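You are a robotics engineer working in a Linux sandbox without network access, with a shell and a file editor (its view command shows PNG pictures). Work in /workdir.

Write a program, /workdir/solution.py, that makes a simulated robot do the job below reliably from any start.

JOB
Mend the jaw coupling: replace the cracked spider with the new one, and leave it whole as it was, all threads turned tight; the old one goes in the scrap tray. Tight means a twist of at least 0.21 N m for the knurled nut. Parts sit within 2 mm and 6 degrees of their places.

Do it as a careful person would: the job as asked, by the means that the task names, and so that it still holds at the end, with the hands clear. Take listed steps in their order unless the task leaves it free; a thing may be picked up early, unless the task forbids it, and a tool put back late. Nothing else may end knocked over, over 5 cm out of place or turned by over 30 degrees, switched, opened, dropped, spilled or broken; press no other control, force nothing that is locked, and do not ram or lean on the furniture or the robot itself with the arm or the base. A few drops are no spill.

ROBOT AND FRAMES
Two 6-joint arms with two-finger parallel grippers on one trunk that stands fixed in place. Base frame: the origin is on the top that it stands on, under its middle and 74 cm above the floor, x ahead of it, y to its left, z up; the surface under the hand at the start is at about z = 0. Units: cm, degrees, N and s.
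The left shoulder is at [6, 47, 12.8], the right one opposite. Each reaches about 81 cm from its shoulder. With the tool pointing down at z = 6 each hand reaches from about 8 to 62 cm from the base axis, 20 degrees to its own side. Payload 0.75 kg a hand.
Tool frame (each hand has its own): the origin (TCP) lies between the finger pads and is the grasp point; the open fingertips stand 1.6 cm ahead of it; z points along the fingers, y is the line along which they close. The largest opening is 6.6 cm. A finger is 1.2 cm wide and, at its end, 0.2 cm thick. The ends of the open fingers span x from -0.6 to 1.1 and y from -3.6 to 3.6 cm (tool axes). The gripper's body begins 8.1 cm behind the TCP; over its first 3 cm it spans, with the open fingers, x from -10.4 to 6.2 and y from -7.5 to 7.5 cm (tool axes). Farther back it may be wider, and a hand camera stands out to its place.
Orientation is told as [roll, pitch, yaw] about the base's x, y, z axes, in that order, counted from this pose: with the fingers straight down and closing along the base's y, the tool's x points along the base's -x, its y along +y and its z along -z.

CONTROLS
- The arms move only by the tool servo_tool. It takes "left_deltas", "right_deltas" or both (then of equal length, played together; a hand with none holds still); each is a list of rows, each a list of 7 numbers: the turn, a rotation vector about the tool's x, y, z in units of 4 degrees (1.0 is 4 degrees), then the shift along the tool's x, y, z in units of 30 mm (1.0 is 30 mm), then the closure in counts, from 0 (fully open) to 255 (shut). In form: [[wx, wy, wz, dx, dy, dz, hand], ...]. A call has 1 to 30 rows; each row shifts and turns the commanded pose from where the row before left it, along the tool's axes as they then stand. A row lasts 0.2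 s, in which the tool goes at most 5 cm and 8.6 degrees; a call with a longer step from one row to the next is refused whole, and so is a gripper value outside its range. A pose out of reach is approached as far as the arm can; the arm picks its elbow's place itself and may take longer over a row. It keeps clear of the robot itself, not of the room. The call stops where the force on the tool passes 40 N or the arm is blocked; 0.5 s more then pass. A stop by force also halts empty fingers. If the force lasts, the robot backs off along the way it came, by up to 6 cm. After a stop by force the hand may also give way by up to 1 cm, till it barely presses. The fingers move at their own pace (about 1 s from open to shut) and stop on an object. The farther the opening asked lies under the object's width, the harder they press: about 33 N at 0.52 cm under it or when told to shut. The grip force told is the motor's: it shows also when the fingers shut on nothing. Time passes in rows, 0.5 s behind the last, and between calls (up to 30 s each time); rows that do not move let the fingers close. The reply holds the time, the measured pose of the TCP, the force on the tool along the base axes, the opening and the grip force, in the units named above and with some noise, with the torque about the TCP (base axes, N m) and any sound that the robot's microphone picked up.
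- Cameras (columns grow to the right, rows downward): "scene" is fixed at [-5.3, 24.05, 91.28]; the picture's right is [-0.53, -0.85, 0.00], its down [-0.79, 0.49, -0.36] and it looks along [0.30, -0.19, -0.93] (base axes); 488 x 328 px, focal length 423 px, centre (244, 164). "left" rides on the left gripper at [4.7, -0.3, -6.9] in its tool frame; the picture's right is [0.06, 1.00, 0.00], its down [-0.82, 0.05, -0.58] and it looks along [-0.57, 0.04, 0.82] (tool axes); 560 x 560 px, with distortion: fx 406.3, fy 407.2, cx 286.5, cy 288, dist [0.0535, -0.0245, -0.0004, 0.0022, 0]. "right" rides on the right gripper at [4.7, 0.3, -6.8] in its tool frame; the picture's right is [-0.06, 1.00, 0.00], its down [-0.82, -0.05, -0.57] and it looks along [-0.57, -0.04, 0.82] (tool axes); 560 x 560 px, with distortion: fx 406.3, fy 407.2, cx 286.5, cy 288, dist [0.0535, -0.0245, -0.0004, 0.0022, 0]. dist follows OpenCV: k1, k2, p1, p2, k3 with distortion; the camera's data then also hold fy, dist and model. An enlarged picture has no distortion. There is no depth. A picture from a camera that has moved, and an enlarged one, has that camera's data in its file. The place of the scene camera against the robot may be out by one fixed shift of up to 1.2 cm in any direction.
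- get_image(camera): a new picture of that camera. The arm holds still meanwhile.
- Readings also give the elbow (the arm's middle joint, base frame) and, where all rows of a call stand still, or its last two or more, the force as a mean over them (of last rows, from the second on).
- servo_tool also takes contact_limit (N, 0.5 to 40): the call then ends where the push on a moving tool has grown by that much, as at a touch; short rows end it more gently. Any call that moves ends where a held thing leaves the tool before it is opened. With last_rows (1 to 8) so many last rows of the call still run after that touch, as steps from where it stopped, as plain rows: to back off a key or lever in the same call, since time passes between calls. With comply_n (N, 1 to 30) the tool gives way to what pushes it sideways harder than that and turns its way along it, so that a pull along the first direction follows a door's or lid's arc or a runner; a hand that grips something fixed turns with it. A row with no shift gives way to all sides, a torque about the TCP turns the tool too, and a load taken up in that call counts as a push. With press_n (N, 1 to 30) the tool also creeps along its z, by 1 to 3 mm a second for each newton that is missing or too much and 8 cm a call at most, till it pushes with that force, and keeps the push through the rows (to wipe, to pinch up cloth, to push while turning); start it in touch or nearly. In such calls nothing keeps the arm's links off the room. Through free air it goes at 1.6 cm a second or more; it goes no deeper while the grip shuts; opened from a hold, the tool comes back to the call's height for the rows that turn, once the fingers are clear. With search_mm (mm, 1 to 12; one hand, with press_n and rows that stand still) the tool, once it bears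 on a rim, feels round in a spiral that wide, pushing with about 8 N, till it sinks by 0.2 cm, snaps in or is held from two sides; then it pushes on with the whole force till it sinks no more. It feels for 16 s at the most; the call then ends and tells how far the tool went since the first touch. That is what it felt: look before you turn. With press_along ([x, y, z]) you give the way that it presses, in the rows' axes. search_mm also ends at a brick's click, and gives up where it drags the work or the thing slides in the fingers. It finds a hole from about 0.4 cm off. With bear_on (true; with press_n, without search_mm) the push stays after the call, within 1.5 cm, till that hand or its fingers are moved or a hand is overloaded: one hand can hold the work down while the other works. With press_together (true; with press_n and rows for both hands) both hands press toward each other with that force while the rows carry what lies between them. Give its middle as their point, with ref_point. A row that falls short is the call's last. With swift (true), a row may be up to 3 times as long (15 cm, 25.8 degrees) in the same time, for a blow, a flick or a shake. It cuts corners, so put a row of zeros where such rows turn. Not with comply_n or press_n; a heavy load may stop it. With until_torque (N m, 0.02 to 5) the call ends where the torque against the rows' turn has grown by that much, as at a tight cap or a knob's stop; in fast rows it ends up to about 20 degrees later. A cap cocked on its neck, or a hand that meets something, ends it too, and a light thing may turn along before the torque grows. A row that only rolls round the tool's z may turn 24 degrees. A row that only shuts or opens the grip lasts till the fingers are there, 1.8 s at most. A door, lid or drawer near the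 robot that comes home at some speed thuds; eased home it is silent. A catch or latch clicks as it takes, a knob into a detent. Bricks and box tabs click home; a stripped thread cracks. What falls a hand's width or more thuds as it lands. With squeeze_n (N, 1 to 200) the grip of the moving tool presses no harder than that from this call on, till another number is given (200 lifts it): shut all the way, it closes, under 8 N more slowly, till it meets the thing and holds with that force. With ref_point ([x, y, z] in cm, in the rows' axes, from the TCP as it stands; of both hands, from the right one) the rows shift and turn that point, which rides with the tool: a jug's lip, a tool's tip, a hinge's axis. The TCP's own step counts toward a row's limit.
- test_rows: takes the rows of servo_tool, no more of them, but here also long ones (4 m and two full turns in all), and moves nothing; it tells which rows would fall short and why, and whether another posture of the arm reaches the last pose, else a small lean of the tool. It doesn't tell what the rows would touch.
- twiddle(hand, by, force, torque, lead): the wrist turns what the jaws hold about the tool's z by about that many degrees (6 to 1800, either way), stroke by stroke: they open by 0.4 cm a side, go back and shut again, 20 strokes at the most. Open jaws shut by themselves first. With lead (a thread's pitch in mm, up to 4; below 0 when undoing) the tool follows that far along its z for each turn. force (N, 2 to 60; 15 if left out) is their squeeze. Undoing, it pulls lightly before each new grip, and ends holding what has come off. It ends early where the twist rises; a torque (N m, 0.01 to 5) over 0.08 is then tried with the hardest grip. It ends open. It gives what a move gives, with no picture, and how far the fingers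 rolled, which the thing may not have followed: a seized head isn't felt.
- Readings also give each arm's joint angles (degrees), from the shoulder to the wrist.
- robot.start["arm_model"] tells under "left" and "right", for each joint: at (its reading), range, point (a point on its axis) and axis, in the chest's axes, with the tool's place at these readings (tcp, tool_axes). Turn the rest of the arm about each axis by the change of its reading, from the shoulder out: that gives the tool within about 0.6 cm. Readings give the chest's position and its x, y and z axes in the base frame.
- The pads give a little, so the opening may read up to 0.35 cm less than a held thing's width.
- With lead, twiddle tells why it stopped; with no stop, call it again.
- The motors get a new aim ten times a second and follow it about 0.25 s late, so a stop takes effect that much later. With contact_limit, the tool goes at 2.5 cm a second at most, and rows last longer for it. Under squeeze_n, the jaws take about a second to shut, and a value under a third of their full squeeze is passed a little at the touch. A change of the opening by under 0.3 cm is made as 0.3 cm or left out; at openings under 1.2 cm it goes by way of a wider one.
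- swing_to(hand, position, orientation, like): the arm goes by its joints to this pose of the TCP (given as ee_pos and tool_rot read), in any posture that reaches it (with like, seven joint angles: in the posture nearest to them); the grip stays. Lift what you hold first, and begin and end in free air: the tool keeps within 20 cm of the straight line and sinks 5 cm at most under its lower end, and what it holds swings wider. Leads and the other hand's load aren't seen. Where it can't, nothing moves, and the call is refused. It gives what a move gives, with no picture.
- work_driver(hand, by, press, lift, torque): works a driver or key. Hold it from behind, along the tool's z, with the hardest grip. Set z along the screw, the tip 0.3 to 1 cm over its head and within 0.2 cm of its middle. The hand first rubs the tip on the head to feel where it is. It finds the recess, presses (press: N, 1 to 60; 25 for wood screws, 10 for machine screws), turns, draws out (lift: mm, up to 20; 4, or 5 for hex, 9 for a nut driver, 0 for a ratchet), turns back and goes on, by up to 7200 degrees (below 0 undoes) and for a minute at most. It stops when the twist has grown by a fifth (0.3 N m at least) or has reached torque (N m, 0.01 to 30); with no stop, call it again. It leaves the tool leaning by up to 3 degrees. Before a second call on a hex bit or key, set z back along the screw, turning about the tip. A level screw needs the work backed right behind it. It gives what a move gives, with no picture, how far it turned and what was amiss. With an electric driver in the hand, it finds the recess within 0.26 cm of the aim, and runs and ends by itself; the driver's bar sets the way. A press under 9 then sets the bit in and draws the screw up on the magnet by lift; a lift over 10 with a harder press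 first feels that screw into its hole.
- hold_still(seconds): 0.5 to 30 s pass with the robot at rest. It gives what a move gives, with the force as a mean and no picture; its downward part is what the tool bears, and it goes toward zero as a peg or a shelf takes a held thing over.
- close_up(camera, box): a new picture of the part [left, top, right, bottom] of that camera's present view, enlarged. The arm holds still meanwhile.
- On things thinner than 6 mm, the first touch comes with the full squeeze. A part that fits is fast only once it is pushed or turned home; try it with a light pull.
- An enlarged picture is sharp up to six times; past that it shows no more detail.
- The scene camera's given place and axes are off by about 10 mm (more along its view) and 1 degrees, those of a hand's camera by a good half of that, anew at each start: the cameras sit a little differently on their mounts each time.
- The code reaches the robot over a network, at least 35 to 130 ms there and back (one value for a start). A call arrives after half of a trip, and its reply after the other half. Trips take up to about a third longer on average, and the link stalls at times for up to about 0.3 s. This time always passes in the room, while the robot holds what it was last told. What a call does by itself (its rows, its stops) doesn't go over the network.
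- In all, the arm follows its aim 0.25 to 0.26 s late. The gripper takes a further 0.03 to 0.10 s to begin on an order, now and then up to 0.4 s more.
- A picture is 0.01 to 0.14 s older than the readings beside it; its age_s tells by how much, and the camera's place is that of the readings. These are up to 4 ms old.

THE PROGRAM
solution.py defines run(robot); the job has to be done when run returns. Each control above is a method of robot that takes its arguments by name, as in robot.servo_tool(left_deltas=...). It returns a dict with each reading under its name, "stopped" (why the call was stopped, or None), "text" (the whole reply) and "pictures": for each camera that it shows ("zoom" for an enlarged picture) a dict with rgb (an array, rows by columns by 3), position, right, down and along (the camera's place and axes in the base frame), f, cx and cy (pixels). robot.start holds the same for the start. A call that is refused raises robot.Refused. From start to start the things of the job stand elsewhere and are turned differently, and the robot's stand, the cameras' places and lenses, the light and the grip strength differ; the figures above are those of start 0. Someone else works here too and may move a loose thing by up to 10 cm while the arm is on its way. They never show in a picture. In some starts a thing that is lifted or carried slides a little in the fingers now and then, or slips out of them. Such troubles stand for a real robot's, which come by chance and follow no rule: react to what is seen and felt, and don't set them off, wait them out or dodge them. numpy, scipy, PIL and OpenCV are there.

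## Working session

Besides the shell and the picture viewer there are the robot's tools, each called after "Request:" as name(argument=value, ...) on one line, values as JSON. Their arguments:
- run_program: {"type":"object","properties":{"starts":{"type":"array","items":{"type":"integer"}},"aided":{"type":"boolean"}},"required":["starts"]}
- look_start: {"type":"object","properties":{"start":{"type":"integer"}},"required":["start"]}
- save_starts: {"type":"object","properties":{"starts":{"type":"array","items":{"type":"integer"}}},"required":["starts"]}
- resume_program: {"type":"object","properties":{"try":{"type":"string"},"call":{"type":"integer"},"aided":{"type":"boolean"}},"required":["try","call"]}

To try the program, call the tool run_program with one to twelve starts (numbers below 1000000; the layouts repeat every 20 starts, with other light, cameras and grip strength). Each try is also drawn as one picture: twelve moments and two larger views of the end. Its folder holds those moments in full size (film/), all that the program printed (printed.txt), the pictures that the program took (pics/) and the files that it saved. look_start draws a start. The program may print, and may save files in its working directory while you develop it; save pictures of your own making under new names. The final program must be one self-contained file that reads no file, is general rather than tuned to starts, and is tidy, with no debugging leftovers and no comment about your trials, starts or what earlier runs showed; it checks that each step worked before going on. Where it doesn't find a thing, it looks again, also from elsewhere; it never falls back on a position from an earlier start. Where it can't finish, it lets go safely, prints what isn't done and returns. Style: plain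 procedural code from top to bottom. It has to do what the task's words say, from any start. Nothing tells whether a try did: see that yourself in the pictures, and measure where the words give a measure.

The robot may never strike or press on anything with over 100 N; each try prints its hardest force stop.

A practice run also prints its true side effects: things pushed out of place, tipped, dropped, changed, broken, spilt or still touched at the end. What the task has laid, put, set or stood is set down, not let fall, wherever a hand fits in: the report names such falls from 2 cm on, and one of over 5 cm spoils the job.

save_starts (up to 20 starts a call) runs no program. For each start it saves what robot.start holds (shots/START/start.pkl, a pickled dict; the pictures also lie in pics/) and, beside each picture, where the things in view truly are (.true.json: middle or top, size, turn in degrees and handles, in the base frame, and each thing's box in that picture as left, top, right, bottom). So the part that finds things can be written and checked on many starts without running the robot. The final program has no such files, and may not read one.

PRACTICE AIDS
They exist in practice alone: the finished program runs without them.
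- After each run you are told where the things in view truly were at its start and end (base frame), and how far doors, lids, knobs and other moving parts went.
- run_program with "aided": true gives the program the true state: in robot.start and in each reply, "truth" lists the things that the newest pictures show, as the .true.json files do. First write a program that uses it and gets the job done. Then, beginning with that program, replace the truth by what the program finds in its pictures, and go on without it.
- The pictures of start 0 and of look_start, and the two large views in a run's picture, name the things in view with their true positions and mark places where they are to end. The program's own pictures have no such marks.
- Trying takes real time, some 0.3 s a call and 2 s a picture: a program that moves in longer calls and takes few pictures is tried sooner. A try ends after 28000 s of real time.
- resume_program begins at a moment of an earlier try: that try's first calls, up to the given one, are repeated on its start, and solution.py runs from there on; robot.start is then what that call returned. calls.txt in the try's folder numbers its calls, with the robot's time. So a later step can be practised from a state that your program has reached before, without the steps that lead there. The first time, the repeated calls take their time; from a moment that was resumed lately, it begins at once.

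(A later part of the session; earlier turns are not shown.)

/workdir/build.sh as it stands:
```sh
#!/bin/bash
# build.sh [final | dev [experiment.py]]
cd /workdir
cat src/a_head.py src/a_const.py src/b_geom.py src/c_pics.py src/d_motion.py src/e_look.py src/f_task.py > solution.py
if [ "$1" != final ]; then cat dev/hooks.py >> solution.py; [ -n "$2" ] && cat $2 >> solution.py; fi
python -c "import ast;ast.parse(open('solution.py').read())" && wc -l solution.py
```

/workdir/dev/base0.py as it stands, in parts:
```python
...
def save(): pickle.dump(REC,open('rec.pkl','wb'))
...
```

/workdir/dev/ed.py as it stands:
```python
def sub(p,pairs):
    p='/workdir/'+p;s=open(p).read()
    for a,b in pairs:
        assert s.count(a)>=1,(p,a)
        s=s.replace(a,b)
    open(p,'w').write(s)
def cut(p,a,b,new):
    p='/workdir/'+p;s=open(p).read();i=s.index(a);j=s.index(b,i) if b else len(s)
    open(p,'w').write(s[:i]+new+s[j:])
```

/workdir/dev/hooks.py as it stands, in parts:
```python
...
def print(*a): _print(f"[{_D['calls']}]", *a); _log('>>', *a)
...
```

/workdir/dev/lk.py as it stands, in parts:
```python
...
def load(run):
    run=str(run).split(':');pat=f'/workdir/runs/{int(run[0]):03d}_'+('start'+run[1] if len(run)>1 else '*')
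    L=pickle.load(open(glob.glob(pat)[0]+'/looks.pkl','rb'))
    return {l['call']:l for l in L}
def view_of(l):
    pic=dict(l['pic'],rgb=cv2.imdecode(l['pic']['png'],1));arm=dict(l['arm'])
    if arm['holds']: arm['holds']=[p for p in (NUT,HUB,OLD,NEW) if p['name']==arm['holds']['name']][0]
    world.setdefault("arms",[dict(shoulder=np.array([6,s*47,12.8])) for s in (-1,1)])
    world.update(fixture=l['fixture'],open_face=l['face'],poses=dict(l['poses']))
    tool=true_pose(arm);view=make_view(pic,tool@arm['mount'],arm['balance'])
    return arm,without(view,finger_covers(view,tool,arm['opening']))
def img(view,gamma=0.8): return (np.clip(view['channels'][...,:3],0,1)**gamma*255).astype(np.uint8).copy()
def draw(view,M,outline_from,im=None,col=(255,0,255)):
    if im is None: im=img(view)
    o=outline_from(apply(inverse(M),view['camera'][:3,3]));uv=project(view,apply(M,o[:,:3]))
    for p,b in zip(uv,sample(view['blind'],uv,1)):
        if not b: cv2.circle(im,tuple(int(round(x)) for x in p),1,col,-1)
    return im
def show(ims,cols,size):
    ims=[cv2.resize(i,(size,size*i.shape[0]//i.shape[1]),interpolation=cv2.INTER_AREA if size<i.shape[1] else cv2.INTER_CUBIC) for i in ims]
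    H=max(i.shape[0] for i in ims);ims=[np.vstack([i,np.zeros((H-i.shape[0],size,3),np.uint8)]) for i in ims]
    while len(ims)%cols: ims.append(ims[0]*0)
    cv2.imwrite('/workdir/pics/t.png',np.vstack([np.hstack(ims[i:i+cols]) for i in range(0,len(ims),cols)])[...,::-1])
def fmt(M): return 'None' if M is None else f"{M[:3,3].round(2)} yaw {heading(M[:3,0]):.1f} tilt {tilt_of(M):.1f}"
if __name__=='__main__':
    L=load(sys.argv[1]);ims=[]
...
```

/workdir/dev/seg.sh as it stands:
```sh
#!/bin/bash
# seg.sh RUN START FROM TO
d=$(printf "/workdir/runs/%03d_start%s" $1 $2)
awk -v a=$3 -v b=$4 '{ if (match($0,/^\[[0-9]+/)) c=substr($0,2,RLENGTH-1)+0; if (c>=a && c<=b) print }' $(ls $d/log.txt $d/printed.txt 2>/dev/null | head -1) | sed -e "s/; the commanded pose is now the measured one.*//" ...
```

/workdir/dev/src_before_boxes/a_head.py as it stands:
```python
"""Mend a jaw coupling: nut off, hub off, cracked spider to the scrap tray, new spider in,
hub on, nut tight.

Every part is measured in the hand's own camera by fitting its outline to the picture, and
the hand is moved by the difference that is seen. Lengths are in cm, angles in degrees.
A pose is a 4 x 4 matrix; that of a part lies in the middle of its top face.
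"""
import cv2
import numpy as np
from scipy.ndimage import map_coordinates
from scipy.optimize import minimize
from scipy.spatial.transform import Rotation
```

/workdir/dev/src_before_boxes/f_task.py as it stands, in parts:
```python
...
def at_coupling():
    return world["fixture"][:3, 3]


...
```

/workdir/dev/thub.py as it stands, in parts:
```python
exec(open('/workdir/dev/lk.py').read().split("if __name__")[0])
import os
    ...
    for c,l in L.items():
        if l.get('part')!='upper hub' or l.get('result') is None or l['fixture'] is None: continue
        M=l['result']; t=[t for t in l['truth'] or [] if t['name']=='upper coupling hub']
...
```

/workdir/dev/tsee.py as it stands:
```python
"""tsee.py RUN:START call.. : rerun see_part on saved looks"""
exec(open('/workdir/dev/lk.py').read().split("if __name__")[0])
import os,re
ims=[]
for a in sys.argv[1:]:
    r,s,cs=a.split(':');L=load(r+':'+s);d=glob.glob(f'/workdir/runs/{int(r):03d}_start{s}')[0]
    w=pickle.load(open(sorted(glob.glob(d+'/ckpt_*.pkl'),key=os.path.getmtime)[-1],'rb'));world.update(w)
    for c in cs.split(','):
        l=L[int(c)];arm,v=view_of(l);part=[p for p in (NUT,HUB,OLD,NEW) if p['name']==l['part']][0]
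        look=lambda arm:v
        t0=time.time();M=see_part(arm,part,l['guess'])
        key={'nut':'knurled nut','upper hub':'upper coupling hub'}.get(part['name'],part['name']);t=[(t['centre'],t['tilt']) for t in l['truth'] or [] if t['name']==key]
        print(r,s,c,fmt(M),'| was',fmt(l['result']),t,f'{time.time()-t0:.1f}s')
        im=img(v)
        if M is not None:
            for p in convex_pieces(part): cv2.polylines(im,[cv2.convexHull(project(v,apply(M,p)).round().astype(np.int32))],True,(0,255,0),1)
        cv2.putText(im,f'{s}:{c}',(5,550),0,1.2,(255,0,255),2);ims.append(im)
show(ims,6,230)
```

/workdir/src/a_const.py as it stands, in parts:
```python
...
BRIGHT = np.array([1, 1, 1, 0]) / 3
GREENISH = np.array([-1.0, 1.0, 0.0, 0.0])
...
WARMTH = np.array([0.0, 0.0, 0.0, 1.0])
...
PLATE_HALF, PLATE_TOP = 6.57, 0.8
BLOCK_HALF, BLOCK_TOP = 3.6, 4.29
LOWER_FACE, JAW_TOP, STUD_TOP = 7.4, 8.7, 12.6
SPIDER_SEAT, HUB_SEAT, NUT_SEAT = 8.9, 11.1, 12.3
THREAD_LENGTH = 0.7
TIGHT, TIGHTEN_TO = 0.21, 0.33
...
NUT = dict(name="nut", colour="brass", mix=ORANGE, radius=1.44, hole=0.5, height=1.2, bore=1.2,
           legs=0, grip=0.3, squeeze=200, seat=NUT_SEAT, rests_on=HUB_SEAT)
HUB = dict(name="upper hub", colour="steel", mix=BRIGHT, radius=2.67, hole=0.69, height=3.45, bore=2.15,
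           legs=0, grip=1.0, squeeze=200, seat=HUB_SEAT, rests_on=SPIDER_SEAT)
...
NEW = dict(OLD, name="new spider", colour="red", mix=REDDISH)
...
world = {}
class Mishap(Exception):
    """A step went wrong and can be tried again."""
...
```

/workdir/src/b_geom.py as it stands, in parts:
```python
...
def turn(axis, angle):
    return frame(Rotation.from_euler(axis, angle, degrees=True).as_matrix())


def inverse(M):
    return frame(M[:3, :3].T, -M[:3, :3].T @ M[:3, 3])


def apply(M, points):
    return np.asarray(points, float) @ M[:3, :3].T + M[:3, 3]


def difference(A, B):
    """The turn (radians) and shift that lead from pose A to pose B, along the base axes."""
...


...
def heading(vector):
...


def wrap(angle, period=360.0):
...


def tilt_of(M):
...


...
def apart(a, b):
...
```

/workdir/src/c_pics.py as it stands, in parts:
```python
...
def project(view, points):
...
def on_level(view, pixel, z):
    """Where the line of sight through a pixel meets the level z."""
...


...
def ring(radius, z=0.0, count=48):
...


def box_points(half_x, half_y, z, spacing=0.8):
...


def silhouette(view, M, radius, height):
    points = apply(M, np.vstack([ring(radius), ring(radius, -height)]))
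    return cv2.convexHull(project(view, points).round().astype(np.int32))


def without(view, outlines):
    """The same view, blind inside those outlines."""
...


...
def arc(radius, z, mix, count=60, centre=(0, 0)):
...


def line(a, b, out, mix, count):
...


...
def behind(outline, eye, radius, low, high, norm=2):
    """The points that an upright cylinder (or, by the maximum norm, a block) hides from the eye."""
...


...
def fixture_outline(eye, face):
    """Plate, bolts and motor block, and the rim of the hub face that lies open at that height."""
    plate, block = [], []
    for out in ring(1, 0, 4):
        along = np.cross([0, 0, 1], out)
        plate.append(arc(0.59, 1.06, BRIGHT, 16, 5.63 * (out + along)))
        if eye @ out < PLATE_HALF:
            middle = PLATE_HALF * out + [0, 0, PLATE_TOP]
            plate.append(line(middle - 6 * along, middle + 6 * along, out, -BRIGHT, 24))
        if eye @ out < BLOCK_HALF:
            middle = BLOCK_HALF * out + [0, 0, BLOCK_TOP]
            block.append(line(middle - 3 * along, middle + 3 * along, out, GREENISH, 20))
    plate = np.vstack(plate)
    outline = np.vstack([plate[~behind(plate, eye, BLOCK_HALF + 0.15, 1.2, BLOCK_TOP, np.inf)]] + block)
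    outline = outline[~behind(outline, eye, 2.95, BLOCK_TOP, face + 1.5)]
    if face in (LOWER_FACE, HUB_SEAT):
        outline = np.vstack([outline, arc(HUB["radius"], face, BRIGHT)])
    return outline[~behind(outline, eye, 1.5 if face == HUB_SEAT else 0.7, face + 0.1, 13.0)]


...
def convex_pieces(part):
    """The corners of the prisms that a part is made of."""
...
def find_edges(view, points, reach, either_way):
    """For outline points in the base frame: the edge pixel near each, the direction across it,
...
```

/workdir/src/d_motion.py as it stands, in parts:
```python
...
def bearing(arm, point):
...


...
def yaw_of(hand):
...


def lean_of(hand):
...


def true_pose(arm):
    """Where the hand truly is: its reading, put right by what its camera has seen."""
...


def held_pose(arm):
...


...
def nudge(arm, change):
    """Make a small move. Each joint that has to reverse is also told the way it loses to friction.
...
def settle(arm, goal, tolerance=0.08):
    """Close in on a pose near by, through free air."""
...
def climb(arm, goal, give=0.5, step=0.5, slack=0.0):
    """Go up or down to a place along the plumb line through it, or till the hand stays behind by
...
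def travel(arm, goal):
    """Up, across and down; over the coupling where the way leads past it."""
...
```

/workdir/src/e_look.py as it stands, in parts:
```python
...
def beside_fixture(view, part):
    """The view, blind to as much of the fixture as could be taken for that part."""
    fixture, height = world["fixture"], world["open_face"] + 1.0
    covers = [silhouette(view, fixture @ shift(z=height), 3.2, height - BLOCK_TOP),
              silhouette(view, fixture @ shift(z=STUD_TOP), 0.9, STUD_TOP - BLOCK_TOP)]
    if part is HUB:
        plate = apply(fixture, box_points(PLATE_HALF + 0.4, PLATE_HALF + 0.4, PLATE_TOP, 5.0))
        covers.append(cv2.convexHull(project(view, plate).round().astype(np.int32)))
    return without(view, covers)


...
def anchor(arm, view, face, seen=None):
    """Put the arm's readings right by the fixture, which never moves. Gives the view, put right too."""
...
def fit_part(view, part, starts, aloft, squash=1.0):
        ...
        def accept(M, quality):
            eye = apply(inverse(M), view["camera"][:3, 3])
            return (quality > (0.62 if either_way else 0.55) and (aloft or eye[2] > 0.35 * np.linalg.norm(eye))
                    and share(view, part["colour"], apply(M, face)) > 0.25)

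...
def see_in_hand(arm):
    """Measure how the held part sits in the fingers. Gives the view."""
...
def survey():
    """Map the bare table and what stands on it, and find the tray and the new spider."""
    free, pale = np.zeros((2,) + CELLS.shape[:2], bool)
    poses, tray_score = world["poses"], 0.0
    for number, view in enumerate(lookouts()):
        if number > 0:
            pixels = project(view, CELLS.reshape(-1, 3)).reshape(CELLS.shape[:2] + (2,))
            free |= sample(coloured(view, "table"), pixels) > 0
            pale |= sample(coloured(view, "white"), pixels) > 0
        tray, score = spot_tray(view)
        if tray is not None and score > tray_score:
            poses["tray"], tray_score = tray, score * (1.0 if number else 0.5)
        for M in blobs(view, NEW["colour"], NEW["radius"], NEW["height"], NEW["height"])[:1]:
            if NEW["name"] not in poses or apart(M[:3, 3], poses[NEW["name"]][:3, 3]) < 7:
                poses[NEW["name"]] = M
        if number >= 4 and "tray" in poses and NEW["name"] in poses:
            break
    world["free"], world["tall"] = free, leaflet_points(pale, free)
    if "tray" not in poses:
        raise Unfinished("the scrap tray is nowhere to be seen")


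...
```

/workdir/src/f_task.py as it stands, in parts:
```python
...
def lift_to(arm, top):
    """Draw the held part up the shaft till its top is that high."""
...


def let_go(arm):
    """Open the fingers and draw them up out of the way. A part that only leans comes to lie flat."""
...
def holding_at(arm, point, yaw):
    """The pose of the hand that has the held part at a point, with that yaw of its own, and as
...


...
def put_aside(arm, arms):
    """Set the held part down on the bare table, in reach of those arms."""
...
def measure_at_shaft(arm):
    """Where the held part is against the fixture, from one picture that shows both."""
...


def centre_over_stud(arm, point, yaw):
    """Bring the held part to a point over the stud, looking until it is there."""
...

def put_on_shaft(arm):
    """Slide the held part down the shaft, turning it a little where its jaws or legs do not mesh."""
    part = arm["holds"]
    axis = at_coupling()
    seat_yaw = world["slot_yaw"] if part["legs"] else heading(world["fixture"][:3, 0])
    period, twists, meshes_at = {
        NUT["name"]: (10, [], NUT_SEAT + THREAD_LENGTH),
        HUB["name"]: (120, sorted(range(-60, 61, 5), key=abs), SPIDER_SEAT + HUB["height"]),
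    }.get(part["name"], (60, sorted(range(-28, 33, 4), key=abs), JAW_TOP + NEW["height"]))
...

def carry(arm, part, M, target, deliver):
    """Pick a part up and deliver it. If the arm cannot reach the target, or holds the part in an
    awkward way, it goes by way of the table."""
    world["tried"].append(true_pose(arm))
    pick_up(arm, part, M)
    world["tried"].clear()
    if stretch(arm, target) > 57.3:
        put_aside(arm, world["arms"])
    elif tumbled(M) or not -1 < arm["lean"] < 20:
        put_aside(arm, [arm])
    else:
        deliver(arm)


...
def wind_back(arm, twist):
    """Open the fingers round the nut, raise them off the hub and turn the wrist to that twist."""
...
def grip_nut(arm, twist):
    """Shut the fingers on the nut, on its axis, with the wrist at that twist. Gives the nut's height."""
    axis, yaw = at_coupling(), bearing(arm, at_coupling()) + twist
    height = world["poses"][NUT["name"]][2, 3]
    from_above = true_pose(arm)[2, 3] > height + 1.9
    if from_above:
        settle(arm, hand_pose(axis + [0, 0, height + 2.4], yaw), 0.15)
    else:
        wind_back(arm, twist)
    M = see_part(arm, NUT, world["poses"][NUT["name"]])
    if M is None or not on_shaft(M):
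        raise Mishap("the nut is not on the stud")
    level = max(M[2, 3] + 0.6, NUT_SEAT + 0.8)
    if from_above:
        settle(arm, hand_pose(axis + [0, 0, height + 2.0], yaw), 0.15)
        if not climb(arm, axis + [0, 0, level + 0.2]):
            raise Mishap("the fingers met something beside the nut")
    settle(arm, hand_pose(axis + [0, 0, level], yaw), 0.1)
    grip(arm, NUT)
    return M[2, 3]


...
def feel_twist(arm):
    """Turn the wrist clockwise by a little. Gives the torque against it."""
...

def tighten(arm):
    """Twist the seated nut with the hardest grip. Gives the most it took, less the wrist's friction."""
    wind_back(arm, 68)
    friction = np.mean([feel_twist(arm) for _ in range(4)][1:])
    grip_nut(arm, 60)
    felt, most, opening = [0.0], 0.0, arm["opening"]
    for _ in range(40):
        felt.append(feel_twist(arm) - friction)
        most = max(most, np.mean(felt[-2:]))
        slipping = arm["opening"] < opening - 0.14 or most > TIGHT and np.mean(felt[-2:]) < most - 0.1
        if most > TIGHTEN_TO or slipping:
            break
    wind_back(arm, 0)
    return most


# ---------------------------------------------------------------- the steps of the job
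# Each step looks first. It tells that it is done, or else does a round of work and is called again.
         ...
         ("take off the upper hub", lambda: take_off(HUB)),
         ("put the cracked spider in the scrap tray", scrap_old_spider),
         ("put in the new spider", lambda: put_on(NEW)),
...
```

```bash
cd /workdir; dev/seg.sh 24 32 278 290 220; cat > /tmp/a.py <<'E'
exec(open('/workdir/dev/lk.py').read().split("if __name__")[0])
L=load('24:32');ims=[]
for c in [c for c in L if 281<c<300]:
    l=L[c];arm,v=view_of(l);F=world['fixture'];part=arm['holds']
    v=without(v,[silhouette(v,held_pose(arm),part['radius']+0.1,part['height'])])
    im=draw(v,F,lambda e:fixture_outline(e,LOWER_FACE),img(v,0.6));cv2.putText(im,str(c),(5,550),0,1.2,(255,0,255),2);ims.append(im)
show(ims,2,560)
E
python /tmp/a.py
```

```text
[281 348s]  pick_up -> opening 5.26
[281 348s]  put_on_shaft CKPT
[284 353s]   see_in_hand -> q 1.00/1 op 5.22 [ 0.2  -0.01  0.48] at [28.36 -5.02 16.61] yaw 178.4 tilt 1.7 TRUE [29.1, -5.5, 15.8] 28.0 1
[284 353s]   fit_fixture -> q 0.78/7 [28.24 -4.68 12.65] yaw -0.3 tilt 0.3
[284 353s]   measure_at_shaft -> [ 0.11 -0.33 16.56] yaw 178.2 tilt 1.4 op 5.22
[287 356s]   settle -> n=3 [ 0.06 -0.07 -0.09] [-0.1  0.1 -0.9]
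[289 358s]   settle -> n=2 [-0.01  0.05  0.03] [ 0.1  0.  -0.4]
[290 358s]   see_in_hand -> q 1.00/1 op 5.22 [ 0.19 -0.01  0.49] at [28.27 -4.63 14.49] yaw 179.8 tilt 0.1 TRUE [29.1, -5.2, 13.8] 30.0 0
[290 358s]   fit_fixture -> q 0.64/7 None
[290 358s]   fit_fixture -> q 0.96/1 [28.23 -4.83 12.6 ] yaw -0.4 tilt 2.5
[290 358s]   measure_at_shaft -> [ 0.04  0.28 14.48] yaw 179.7 tilt 2.5 op 5.22
```

View /workdir/pics/t.png

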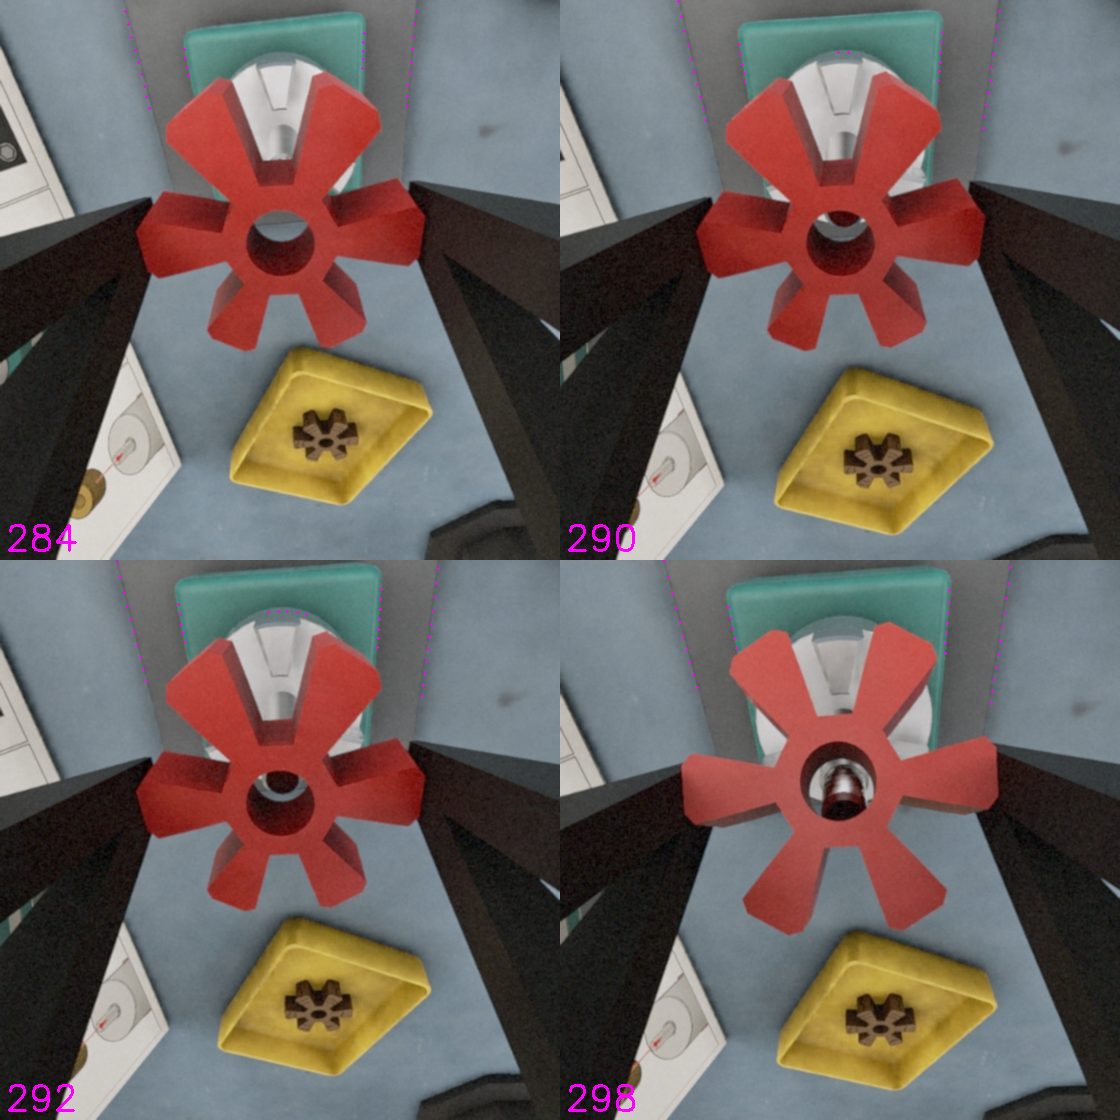

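```bash
cd /workdir; cat > dev/mkshaft.py <<'E'
"""collect looks with a part held over the stud"""
exec(open('/workdir/dev/lk.py').read().split("if __name__")[0])
import os,re
out=[]
for d in sorted(glob.glob('/workdir/runs/0*_start*')):
    r=int(d.split('/')[-1][:3]); s=d.split('start')[1]
    if r not in (17,18,19,24) or not os.path.exists(d+'/looks.pkl'): continue
    L=load(f'{r}:{s}')
    first=[t for l in L.values() for t in l['truth'] or [] if t['name']=='upper coupling hub']
    if not first: continue
    c0=np.round(first[0]['centre'][:2])
    for c,l in L.items():
        h=l['arm']['holds']
        if not h or l['fixture'] is None: continue
        key={'nut':'knurled nut','upper hub':'upper coupling hub'}.get(h['name'],h['name'])
        t=[t for t in l['truth'] or [] if t['name']==key]
        if not t or apart(t[0]['centre'],c0)>1.5 or t[0]['tilt']>6: continue
        out.append(dict(l,run=r,start=int(s),true=np.array(t[0]['centre'])-np.r_[c0,0],ttilt=t[0]['tilt']))
pickle.dump(out,open('/workdir/dev/shaft.pkl','wb'));print(len(out))
E
python dev/mkshaft.py; cat > dev/tshaft.py <<'E'
exec(open('/workdir/dev/lk.py').read().split("if __name__")[0])
from multiprocessing import Pool
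for f in sys.argv[1:]: exec(open(f).read())
D=pickle.load(open('/workdir/dev/shaft.pkl','rb'))
_ff=fit_fixture;res=[]
def fit_fixture(*a):
    r=_ff(*a);res.append(r is not None);return r
def one(i):
    global look
    l=D[i];arm,v=view_of(l);look=lambda arm:v;res.clear()
    M=measure_at_shaft(arm);F=world['fixture'];rel=apply(inverse(F),apply(M,[0,0,-arm['holds']['height']/2]))
    rel=apply(turn('z',90*round(heading(F[:3,0])/90)),rel)
    e=rel-l['true'];y=yaw_of(true_pose(arm))-heading(F[:3,0])+90*round(heading(F[:3,0])/90);e=apply(turn('z',-y),e)
    return [l['run'],l['start'],l['call'],('nut','upper hub','new spider','cracked spider').index(arm['holds']['name']),l['true'][2],y,*e,tilt_of(M)-l['ttilt'],len(res)+(not res[-1])]
with Pool(8) as p:R=np.array(p.map(one,range(len(D))))
np.save('/tmp/shaft.npy',R)
np.set_printoptions(precision=2,threshold=100000)
for k,n in enumerate(('nut','hub','spider')):
  for hi in (1,0):
    S=R[(R[:,3]==k)&((R[:,4]>12.5)==hi)]
    if not len(S):continue
    print(n,'high' if hi else 'low',len(S),'mean',S[:,6:10].mean(0),'std',S[:,6:10].std(0),'max',np.abs(S[:,6:10]).max(0),'tries',np.bincount(S[:,10].astype(int),minlength=4)[1:])
S=R[R[:,4]>12.5];print(S[np.argsort(-np.hypot(S[:,6],S[:,7]))[:12]])
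E
nproc; time python dev/tshaft.py
```

```text
532
2
nut high 90 mean [ 0.08  0.    0.01 -0.46] std [0.06 0.03 0.05 0.83] max [0.18 0.11 0.13 2.57] tries [90  0  0]
nut low 32 mean [ 0.05 -0.    0.07  0.76] std [0.04 0.01 0.03 0.58] max [0.09 0.03 0.13 2.37] tries [32  0  0]
hub high 98 mean [ 0.05 -0.    0.03 -0.08] std [0.06 0.05 0.05 0.55] max [0.2  0.11 0.16 1.19] tries [98  0  0]
hub low 127 mean [ 0.02 -0.01  0.02  0.05] std [0.04 0.02 0.04 0.51] max [0.12 0.08 0.14 1.08] tries [127   0   0]
spider high 85 mean [0.08 0.01 0.03 0.04] std [0.09 0.03 0.04 0.5 ] max [0.53 0.09 0.11 2.52] tries [83  1  1]
spider low 100 mean [0.06 0.02 0.05 0.17] std [0.1  0.03 0.04 0.4 ] max [0.42 0.07 0.18 1.46] tries [100   0   0]
[[ 24.    32.   292.     2.    13.8   90.05   0.53   0.    -0.01  -1.79   1.  ]
 [ 24.    32.   290.     2.    13.8   90.45   0.45   0.06  -0.07   2.52   2.  ]
 [ 24.    12.   332.     2.    13.8   90.25   0.25   0.07  -0.01   0.2    1.  ]
 [ 24.    32.   372.     2.    13.7   90.16   0.24   0.06   0.04   0.59   1.  ]
 [ 24.    12.   325.     2.    15.8   88.82   0.22   0.09   0.01   0.15   1.  ]
 [ 24.    12.   330.     2.    13.8   90.36   0.23   0.02   0.03   0.16   1.  ]
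 [ 18.     9.   352.     1.    16.5   69.7    0.2    0.08   0.03  -0.43   1.  ]
 [ 19.    36.   330.     1.    16.9   60.12   0.18   0.05   0.02   0.07   1.  ]
 [ 18.     9.   360.     1.    13.3   68.98   0.18   0.06   0.11  -0.75   1.  ]
 [ 24.    32.   284.     2.    15.8   88.91   0.18   0.01   0.01   0.44   1.  ]
 [ 24.     8.   445.     0.    15.6   56.45   0.18   0.02  -0.05   0.55   1.  ]
 [ 24.    17.   497.     0.    13.7   61.6    0.18   0.03  -0.08   0.58   1.  ]]
real	0m39.475s
user	1m14.688s
sys	0m0.782s
```

```bash
cd /workdir; cat > dev/tfoot.py <<'E'
exec(open('/workdir/dev/lk.py').read().split("if __name__")[0])
D=pickle.load(open('/workdir/dev/shaft.pkl','rb'));rows=[]
for l in D[::3]:
    if l['arm']['holds']['name']!='nut': continue
    arm,v=view_of(l);v=without(v,[silhouette(v,held_pose(arm),1.6,1.2)]);v=anchor(arm,v,HUB_SEAT);F=world['fixture'];eye=apply(inverse(F),v['camera'][:3,3])
    for out in ring(1,0,4):
        along=np.cross([0,0,1],out)
        if eye@out>BLOCK_HALF-1:
            m=BLOCK_HALF*out+[0,0,PLATE_TOP];o=line(m-2.8*along,m+2.8*along,out,GREENISH,20)
            P=np.hstack([apply(F,o[:,:3]),o[:,3:6]@F[:3,:3].T,o[:,6:9]@F[:3,:3].T,o[:,9:]])
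            e,ac,seen,found=find_edges(v,P,10,False)
            if found.sum()>5:
                q=np.array([apply(inverse(F),on_level(v,p,PLATE_TOP))@out for p in e[found]]);rows.append((eye@out,np.median(q),q.std(),found.sum()))
R=np.array(rows);print(R[np.argsort(R[:,0])].round(2))
E
python dev/tfoot.py
```

```text
[[ 2.63  3.77  0.   20.  ]
 [ 2.7   3.79  0.   17.  ]
 [ 2.71  3.76  0.   12.  ]
 [ 2.76  3.8   0.   20.  ]
 [ 2.77  3.77  0.   17.  ]
 [ 2.79  3.76  0.   16.  ]
 [ 2.92  3.72  0.01 20.  ]
 [ 2.97  3.73  0.   20.  ]
 [ 2.99  3.72  0.01 15.  ]
 [ 3.06  3.69  0.01 20.  ]
 [ 3.08  3.7   0.   16.  ]
 [ 3.2   3.67  0.    9.  ]
 [ 3.22  3.67  0.   14.  ]
 [ 3.26  3.66  0.01 20.  ]
 [ 3.27  3.66  0.   20.  ]
 [ 3.29  3.66  0.01 13.  ]
 [ 3.29  3.65  0.   19.  ]
 [ 3.32  3.65  0.   20.  ]
 [ 3.33  3.66  0.01 20.  ]
 [ 3.35  3.65  0.   16.  ]
 [ 3.4   3.64  0.   15.  ]
 [ 3.42  3.64  0.01 17.  ]
 [ 3.44  3.63  0.   11.  ]
 [ 3.46  3.63  0.   16.  ]
 [ 3.46  3.63  0.01 18.  ]
 [ 3.52  3.62  0.   16.  ]
 [ 3.6   3.61  0.   12.  ]
 [ 3.62  3.61  0.   17.  ]
 [ 3.62  3.61  0.   18.  ]
 [ 3.64  3.62  0.01 15.  ]
 [ 3.7   3.6   0.01 20.  ]
 [ 3.71  3.6   0.01 18.  ]
 [ 3.73  3.58  0.01 18.  ]
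 [ 3.73  3.57  0.01 15.  ]
 [ 3.77  3.56  0.01 10.  ]
 [ 3.79  3.57  0.01 20.  ]
 [ 3.8   3.59  0.01 12.  ]
 [ 3.8   3.6   0.01 17.  ]
 [ 3.81  3.59  0.01 20.  ]
 [ 3.81  3.59  0.   19.  ]
 [ 3.82  3.59  0.01 16.  ]
 [ 3.82  3.58  0.01 14.  ]
 [ 3.83  3.53  0.03 12.  ]
 [ 3.85  3.56  0.01 18.  ]
 [ 3.87  3.58  0.01 20.  ]
 [ 3.98  3.58  0.01 20.  ]
 [ 4.    3.48  0.04 20.  ]
 [ 4.03  3.6   0.06 16.  ]
 [ 4.03  3.53  0.01 19.  ]
 [ 4.16  3.43  0.04 20.  ]
 [ 4.25  3.51  0.01 11.  ]
 [ 4.29  3.59  0.01 20.  ]
 [ 4.3   3.41  0.07  6.  ]
 [ 4.57  3.37  0.01 13.  ]
 [ 4.61  3.38  0.01 12.  ]
 [ 4.76  3.35  0.01 13.  ]
 [ 4.94  3.58  0.01 19.  ]
 [ 5.03  3.58  0.    7.  ]
 [ 5.03  3.36  0.06 16.  ]
 [ 5.15  3.27  0.17 14.  ]
 [ 5.3   3.57  0.    9.  ]]
```

```bash
cd /workdir; sed -i 's/out,GREENISH,20/out,-WARMTH,20/; s/BLOCK_HALF-1:/BLOCK_HALF:/; s/D\[::3\]/D[::2]/' dev/tfoot.py; python dev/tfoot.py | awk 'NR%2==0' | tr '\n' ' '
cat > /tmp/vA.py <<'E'
def fixture_outline(eye, face):
    plate, block = [], []
    for out in ring(1, 0, 4):
        along = np.cross([0, 0, 1], out)
        plate.append(arc(0.59, 1.06, BRIGHT, 16, 5.63 * (out + along)))
        if eye @ out < PLATE_HALF:
            middle = PLATE_HALF * out + [0, 0, PLATE_TOP]
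            plate.append(line(middle - 6 * along, middle + 6 * along, out, -BRIGHT, 24))
        z, mix = (BLOCK_TOP, GREENISH) if eye @ out < BLOCK_HALF else (PLATE_TOP, -WARMTH)
        middle = BLOCK_HALF * out + [0, 0, z]
        block.append(line(middle - 3 * along, middle + 3 * along, out, mix, 20))
    plate = np.vstack(plate)
    outline = np.vstack([plate[~behind(plate, eye, BLOCK_HALF + 0.15, 1.2, BLOCK_TOP, np.inf)]] + block)
    outline = outline[~behind(outline, eye, 2.95, BLOCK_TOP, face + 1.5)]
    if face in (LOWER_FACE, HUB_SEAT):
        outline = np.vstack([outline, arc(HUB["radius"], face, BRIGHT)])
    return outline[~behind(outline, eye, 1.5 if face == HUB_SEAT else 0.7, face + 0.1, 13.0)]
E
cat > /tmp/vB.py <<'E'
def measure_at_shaft(arm):
    view, part = see_in_hand(arm), arm["holds"]
    covers = [cv2.convexHull(project(view, apply(held_pose(arm), piece)).round().astype(np.int32)) for piece in convex_pieces(part)]
    anchor(arm, without(view, covers), world["open_face"])
    return held_pose(arm)
E
echo; python dev/tshaft.py /tmp/vA.py;  python dev/tshaft.py /tmp/vA.py /tmp/vB.py
```

```text
 [ 3.64  3.68  0.   15.  ]  [ 3.7   3.68  0.   20.  ]  [ 3.72  3.63  0.02 17.  ]  [ 3.74  3.66  0.01 20.  ]  [ 3.77  3.58  0.01 10.  ]  [ 3.8   3.67  0.01 16.  ]  [ 3.81  3.59  0.01 20.  ]  [ 3.81  3.66  0.   19.  ]  [ 3.82  3.67  0.01 14.  ]  [ 3.84  3.62  0.01 12.  ]  [ 3.86  3.65  0.01 20.  ]  [ 3.88  3.6   0.04 15.  ]  [ 3.91  3.54  0.04 20.  ]  [ 3.96  3.67  0.01 17.  ]  [ 4.03  3.64  0.03 16.  ]  [ 4.16  3.48  0.08 20.  ]  [ 4.29  3.64  0.   20.  ]  [ 4.41  3.47  0.06 15.  ]  [ 4.43  3.61  0.09 20.  ]  [ 4.73  3.39  0.01 13.  ]  [ 4.9   3.62  0.01 18.  ]  [ 5.06  3.61  0.01 15.  ]  [ 5.36  3.62  0.    9.  ]] 
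nut high 90 mean [ 0.08 -0.    0.   -0.47] std [0.06 0.03 0.06 0.84] max [0.17 0.11 0.14 2.6 ] tries [90  0  0]
nut low 32 mean [ 0.05 -0.    0.07  0.75] std [0.04 0.01 0.03 0.59] max [0.09 0.03 0.13 2.35] tries [32  0  0]
hub high 98 mean [ 0.05  0.01  0.03 -0.08] std [0.07 0.05 0.05 0.54] max [0.26 0.13 0.15 1.19] tries [98  0  0]
hub low 127 mean [0.02 0.01 0.02 0.06] std [0.06 0.04 0.04 0.49] max [0.22 0.21 0.14 1.  ] tries [127   0   0]
spider high 85 mean [0.07 0.01 0.04 0.03] std [0.07 0.03 0.03 0.45] max [0.53 0.08 0.12 1.8 ] tries [85  0  0]
spider low 100 mean [0.02 0.03 0.05 0.2 ] std [0.08 0.04 0.04 0.42] max [0.42 0.14 0.18 1.51] tries [100   0   0]
[[ 24.    32.   292.     2.    13.8   90.04   0.53   0.    -0.01  -1.8    1.  ]
 [ 18.     9.   352.     1.    16.5   69.68   0.26   0.13   0.01  -0.37   1.  ]
 [ 19.    36.   330.     1.    16.9   60.11   0.24   0.1    0.01   0.12   1.  ]
 [ 18.     9.   360.     1.    13.3   68.95   0.22   0.08   0.1   -0.68   1.  ]
 [ 24.    13.   457.     1.    16.4   66.06   0.19   0.05   0.01  -0.01   1.  ]
 [ 24.    32.   372.     2.    13.7   90.14   0.18   0.06   0.04   0.62   1.  ]
 [ 24.    17.   497.     0.    13.7   61.59   0.17   0.03  -0.09   0.57   1.  ]
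 [ 24.     8.   445.     0.    15.6   56.48   0.17   0.02  -0.04   0.53   1.  ]
 [ 24.    26.   393.     0.    13.7   60.67   0.17  -0.04  -0.09  -0.78   1.  ]
 [ 24.    26.   292.     2.    13.7   29.95   0.17  -0.01   0.02   0.19   1.  ]
 [ 18.     5.   500.     0.    13.7   52.93   0.17   0.    -0.07  -1.49   1.  ]
 [ 24.    26.   388.     0.    15.6   62.31   0.13   0.11  -0.06   0.83   1.  ]]
nut high 90 mean [ 0.08 -0.    0.   -0.47] std [0.06 0.03 0.06 0.84] max [0.17 0.1  0.14 2.6 ] tries [90  0  0]
nut low 32 mean [ 0.05 -0.    0.07  0.75] std [0.04 0.01 0.03 0.59] max [0.09 0.03 0.13 2.35] tries [32  0  0]
hub high 98 mean [ 0.05  0.01  0.03 -0.08] std [0.07 0.05 0.05 0.54] max [0.26 0.13 0.15 1.2 ] tries [98  0  0]
hub low 127 mean [0.02 0.01 0.02 0.06] std [0.06 0.04 0.04 0.49] max [0.22 0.21 0.14 1.  ] tries [127   0   0]
spider high 85 mean [0.07 0.01 0.03 0.03] std [0.06 0.03 0.06 0.44] max [0.48 0.07 0.37 1.41] tries [85  0  0]
spider low 100 mean [0.03 0.02 0.05 0.29] std [0.06 0.03 0.05 0.45] max [0.34 0.07 0.18 1.46] tries [100   0   0]
[[ 24.    32.   292.     2.    13.8   89.95   0.48   0.01   0.02  -1.41   1.  ]
 [ 18.     9.   352.     1.    16.5   69.68   0.26   0.13   0.01  -0.36   1.  ]
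 [ 19.    36.   330.     1.    16.9   60.11   0.23   0.1    0.01   0.12   1.  ]
 [ 18.     9.   360.     1.    13.3   68.96   0.21   0.09   0.1   -0.66   1.  ]
 [ 24.    13.   457.     1.    16.4   66.06   0.2    0.04   0.01  -0.03   1.  ]
 [ 24.    17.   497.     0.    13.7   61.59   0.17   0.03  -0.09   0.57   1.  ]
 [ 24.     8.   445.     0.    15.6   56.48   0.17   0.02  -0.05   0.53   1.  ]
 [ 24.    26.   292.     2.    13.7   29.98   0.17  -0.01   0.03   0.23   1.  ]
 [ 24.    26.   393.     0.    13.7   60.67   0.17  -0.04  -0.09  -0.78   1.  ]
 [ 18.     5.   500.     0.    13.7   52.93   0.17   0.    -0.07  -1.49   1.  ]
 [ 24.    26.   388.     0.    15.6   62.31   0.13   0.1   -0.06   0.83   1.  ]
 [ 18.     2.   500.     0.    13.6   56.34   0.17   0.01   0.05  -0.92   1.  ]]
```

```bash
cd /workdir; for s in 27 36 12 30 8; do echo == $s; awk '/tighten CKPT/{printf "\nT: "} /feel_twist/{printf "%s/%s ",$5,$7}' runs/024_start$s/log.txt; echo; done; ls runs/024_start27; grep -h "truly\|moved\|went" runs/024_start27/*.txt | head
```

```text
== 27

T: 0.02/4.71 0.05/4.71 0.04/4.71 0.04/4.71 0.33/2.91 0.32/2.91 0.24/2.89 0.01/2.87 
== 36

T: 0.04/4.71 0.04/4.71 0.05/4.71 0.04/4.71 0.23/2.9 0.22/2.88 0.02/2.85 0.05/2.83 0.14/2.83 0.22/2.83 0.25/2.83 0.29/2.83 0.36/2.83 0.39/2.83 
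== 12

T: 0.03/4.71 0.00/4.71 0.01/4.71 0.07/4.71 0.34/2.9 0.38/2.9 
== 30

T: 0.01/4.7 0.02/4.7 0.01/4.7 0.00/4.7 0.18/2.83 0.24/2.82 0.32/2.81 0.37/2.81 
== 8

T: 0.05/4.72 0.01/4.72 0.07/4.72 0.03/4.72 0.20/2.88 0.18/2.88 0.14/2.84 0.10/2.84 0.23/2.8 0.28/2.8 0.32/2.8 0.40/2.8 0.53/2.8 
calls.txt
ckpt_175.pkl
ckpt_179.pkl
ckpt_228.pkl
ckpt_331.pkl
ckpt_348.pkl
ckpt_35.pkl
ckpt_379.pkl
ckpt_383.pkl
ckpt_397.pkl
ckpt_429.pkl
ckpt_448.pkl
ckpt_477.pkl
ckpt_564.pkl
ckpt_602.pkl
film
film.png
log.txt
looks.pkl
pics
printed.txt
solution.py
```

```bash
cd /workdir; python - <<'E'
exec(open('dev/ed.py').read())
sub('src/e_look.py',[('eye[2] > 0.35 * np.linalg.norm(eye)','eye[2] > 0.27 * np.linalg.norm(eye)')])
sub('src/c_pics.py',[('''        if eye @ out < BLOCK_HALF:
            middle = BLOCK_HALF * out + [0, 0, BLOCK_TOP]
            block.append(line(middle - 3 * along, middle + 3 * along, out, GREENISH, 20))
''','''        z, mix, count = (BLOCK_TOP, GREENISH, 20) if eye @ out < BLOCK_HALF else (PLATE_TOP, -WARMTH, 8)
        middle = BLOCK_HALF * out + [0, 0, z]
        block.append(line(middle - 3 * along, middle + 3 * along, out, mix, count))
'''),
('''def silhouette(view, M, radius, height):
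    points = apply(M, np.vstack([ring(radius), ring(radius, -height)]))
    return cv2.convexHull(project(view, points).round().astype(np.int32))
''','''def cover(view, points):
    """The polygon that a convex body with those corners takes up in the picture."""
    return cv2.convexHull(project(view, points).round().astype(np.int32))


def silhouette(view, M, radius, height):
    return cover(view, apply(M, np.vstack([ring(radius), ring(radius, -height)])))
''')])
sub('src/e_look.py',[('''        plate = apply(fixture, box_points(PLATE_HALF + 0.4, PLATE_HALF + 0.4, PLATE_TOP, 5.0))
        covers.append(cv2.convexHull(project(view, plate).round().astype(np.int32)))
''','''        covers.append(cover(view, apply(fixture, box_points(PLATE_HALF + 0.4, PLATE_HALF + 0.4, PLATE_TOP))))
''')])
sub('src/f_task.py',[('''    view, part = see_in_hand(arm), arm["holds"]
    anchor(arm, without(view, [silhouette(view, held_pose(arm), part["radius"] + 0.1, part["height"])]),
           world["open_face"])
''','''    view = see_in_hand(arm)
    hidden = [cover(view, apply(held_pose(arm), piece)) for piece in convex_pieces(arm["holds"])]
    anchor(arm, without(view, hidden), world["open_face"])
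'''),
('''        if not climb(arm, axis + [0, 0, level + 0.2]):''','''        if not climb(arm, axis + [0, 0, level + 0.2], give=1.1):''')])
E
python dev/tshaft.py; python dev/tsee.py 24:17:360,388 23:5:517,520,524 | cut -c1-200; grep -n "see_part" runs/023_start5/log.txt | grep hub | awk '{print $1}' | tr -d '\n' | sed 's/[0-9]*:\[/,/g'
```

```text
nut high 90 mean [ 0.08  0.    0.01 -0.46] std [0.06 0.03 0.05 0.83] max [0.18 0.11 0.13 2.58] tries [90  0  0]
nut low 32 mean [ 0.05 -0.    0.07  0.76] std [0.04 0.01 0.03 0.58] max [0.09 0.03 0.13 2.36] tries [32  0  0]
hub high 98 mean [ 0.04  0.    0.03 -0.08] std [0.06 0.05 0.05 0.55] max [0.23 0.11 0.16 1.2 ] tries [98  0  0]
hub low 127 mean [ 0.01 -0.    0.03  0.05] std [0.05 0.03 0.04 0.5 ] max [0.22 0.1  0.14 1.07] tries [127   0   0]
spider high 85 mean [0.07 0.01 0.03 0.02] std [0.06 0.03 0.03 0.43] max [0.48 0.07 0.11 1.41] tries [82  0  3]
spider low 100 mean [0.03 0.02 0.05 0.26] std [0.06 0.03 0.04 0.43] max [0.34 0.07 0.18 1.46] tries [100   0   0]
[[ 24.    32.   292.     2.    13.8   89.97   0.48   0.01   0.02  -1.41   1.  ]
 [ 18.     9.   352.     1.    16.5   69.68   0.23   0.1    0.02  -0.4    1.  ]
 [ 24.    12.   330.     2.    13.8   90.38   0.22  -0.    -0.01   0.1    3.  ]
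 [ 18.     9.   360.     1.    13.3   68.96   0.2    0.08   0.1   -0.7    1.  ]
 [ 19.    36.   330.     1.    16.9   60.11   0.2    0.07   0.01   0.09   1.  ]
 [ 24.    17.   497.     0.    13.7   61.59   0.17   0.03  -0.09   0.58   1.  ]
 [ 24.     8.   445.     0.    15.6   56.46   0.18   0.02  -0.05   0.54   1.  ]
 [ 24.    26.   393.     0.    13.7   60.58   0.17  -0.04  -0.06  -0.66   1.  ]
 [ 24.    26.   388.     0.    15.6   62.31   0.13   0.11  -0.05   0.73   1.  ]
 [ 18.     5.   500.     0.    13.7   52.93   0.17   0.01  -0.07  -1.48   1.  ]
 [ 18.     2.   500.     0.    13.6   56.34   0.17   0.01   0.05  -0.92   1.  ]
 [ 19.    28.   393.     0.    16.2   60.26   0.14  -0.06   0.01   0.44   1.  ]]
24 17 360 [9.66 0.2  3.76] yaw 15.0 tilt 1.6 | was None [([9.6, 0.5, 1.7], 0)] 0.1s
24 17 388 [9.67 0.21 3.77] yaw 15.0 tilt 1.6 | was None [([9.6, 0.5, 1.7], 0)] 0.0s
23 5 517 [10.53 14.68  0.01] yaw 4.0 tilt 179.5 | was [10.53 14.68  0.01] yaw 4.0 tilt 179.5 [([11.2, 13.6, 1.7], 180)] 0.4s
23 5 520 [10.92 16.13 -0.63] yaw 4.0 tilt 179.2 | was [10.92 16.13 -0.63] yaw 4.0 tilt 179.2 [([11.2, 13.6, 1.7], 180)] 0.3s
23 5 524 [10.85 15.86 -0.65] yaw 4.0 tilt 179.0 | was [10.85 15.86 -0.65] yaw 4.0 tilt 179.0 [([11.2, 13.6, 1.7], 180)] 0.1s
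,,,,,,,,,,,,,,,,,,,,,,,,,,,,,,,,,,,,,,,,,,,,818
```

```bash
cd /workdir; python - <<'E'
exec(open('dev/ed.py').read())
cut('src/f_task.py','def put_on_shaft(arm):','def carry(','''def shaft_yaw(arm, yaws):
    """Of those yaws of the held part, the one that suits the arm and lets its camera see the fixture
    across a corner."""
    def cost(yaw):
        hand_yaw = yaw_of(holding_at(arm, at_coupling(), yaw))
        square_on = abs(wrap(hand_yaw - heading(world["fixture"][:3, 0]), 90)) < 12
        return abs(wrap(hand_yaw - bearing(arm, at_coupling()))) + 40 * square_on

    return min(yaws, key=cost)


def lower_to(arm, point, yaw, **options):
    return climb(arm, holding_at(arm, at_coupling() + point, yaw)[:3, 3], **options)


def get_over_stud(arm, yaw, lowest_top):
    """Lower the held part on to the stud, trying a little to the sides where it catches on the end.
    Tells whether it went on."""
    entry = STUD_TOP + arm["holds"]["bore"] + 0.4
    for aside in np.vstack([np.zeros((2, 3)), ring(0.13, 0, 5), ring(0.26, 0, 7)]):
        if not -12 < lean_of(inverse(arm["in_hand"])) < 28:
            break
        centre_over_stud(arm, at_coupling() + aside + [0, 0, entry], yaw)
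        lower_to(arm, aside + [0, 0, max(entry - 1.4, lowest_top)], yaw, give=0.9, step=0.35)
        held = measure_at_shaft(arm)
        if held[2, 3] < entry - 0.8 and tilt_of(held) < 8:
            return True
        lift_to(arm, entry + 0.5 * (tilt_of(held) > 8))
    return False


def mesh(arm, yaw, twists, meshes_at):
    """Slide the held part down to its seat, turning it a little where its jaws or legs do not mesh."""
    part = arm["holds"]
    for twist in twists:
        lower_to(arm, [0, 0, min(meshes_at + 0.35, held_pose(arm)[2, 3])], yaw, give=1.2, slack=0.06)
        held = measure_at_shaft(arm)
        if arm["opening"] < 2 * part["radius"] - 0.75 or tilt_of(held) > 10:
            return
        nudge(arm, difference(true_pose(arm), holding_at(arm, held[:3, 3], yaw + twist)))
        lower_to(arm, [0, 0, part["seat"] - 0.4], yaw + twist, give=0.7, step=0.4, slack=0.08)
        if measure_at_shaft(arm)[2, 3] < part["seat"] + 0.45:
            return
        lift_to(arm, meshes_at + 0.3)
    lower_to(arm, [0, 0, meshes_at - 0.5], yaw, step=0.3, slack=0.08)


def put_on_shaft(arm):
    part = arm["holds"]
    seat_yaw = world["slot_yaw"] if part["legs"] else heading(world["fixture"][:3, 0])
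    period, twists, meshes_at = {
        NUT["name"]: (10, [], NUT_SEAT + THREAD_LENGTH),
        HUB["name"]: (120, range(-60, 61, 5), SPIDER_SEAT + HUB["height"]),
        NEW["name"]: (60, range(-28, 33, 4), JAW_TOP + NEW["height"])}[part["name"]]
    yaw, clear = shaft_yaw(arm, seat_yaw + np.arange(0, 360, period)), STUD_TOP + part["height"] + 0.8
    travel(arm, holding_at(arm, at_coupling() + [0, 0, clear + 0.7], yaw))
    measure_at_shaft(arm)
    settle(arm, holding_at(arm, at_coupling() + [0, 0, clear], yaw), 0.15)
    if not get_over_stud(arm, yaw, meshes_at):
        lift_to(arm, clear + 1.0)
        put_aside(arm, [arm])
        raise Mishap(f"the {part['name']} does not go over the stud")
    mesh(arm, yaw, sorted(twists, key=abs), meshes_at)
    let_go(arm)


''')
cut('src/f_task.py','def tighten(arm):','# ---------------------------------------------------------------- the steps','''def wrench(arm, twist):
    """Twist the seated nut with the hardest grip till it is tight or the fingers slide round it.
    Gives the most it took, less the wrist's friction."""
    wind_back(arm, twist + 8)
    friction = np.mean([feel_twist(arm) for _ in range(4)][1:])
    grip_nut(arm, twist)
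    felt, most, opening = [0.0], 0.0, arm["opening"]
    for _ in range(40):
        felt.append(feel_twist(arm) - friction)
        most = max(most, np.mean(felt[-2:]))
        sliding = arm["opening"] < opening - 0.14 or most > TIGHT and np.mean(felt[-2:]) < most - 0.1
        if most > TIGHTEN_TO or sliding:
            break
    return most


def tighten(arm):
    """Gives the twist that the nut has taken."""
    most = 0.0
    for twist in (60, 70, 80):
        most = max(most, wrench(arm, twist))
        if most > TIGHTEN_TO - 0.02:
            break
    wind_back(arm, 0)
    return most


''')
E
./build.sh dev; grep -n "def put_on_shaft" -A22 src/f_task.py | head -5
```

```text
1764 solution.py
333:def put_on_shaft(arm):
334-    part = arm["holds"]
335-    seat_yaw = world["slot_yaw"] if part["legs"] else heading(world["fixture"][:3, 0])
336-    period, twists, meshes_at = {
337-        NUT["name"]: (10, [], NUT_SEAT + THREAD_LENGTH),
```

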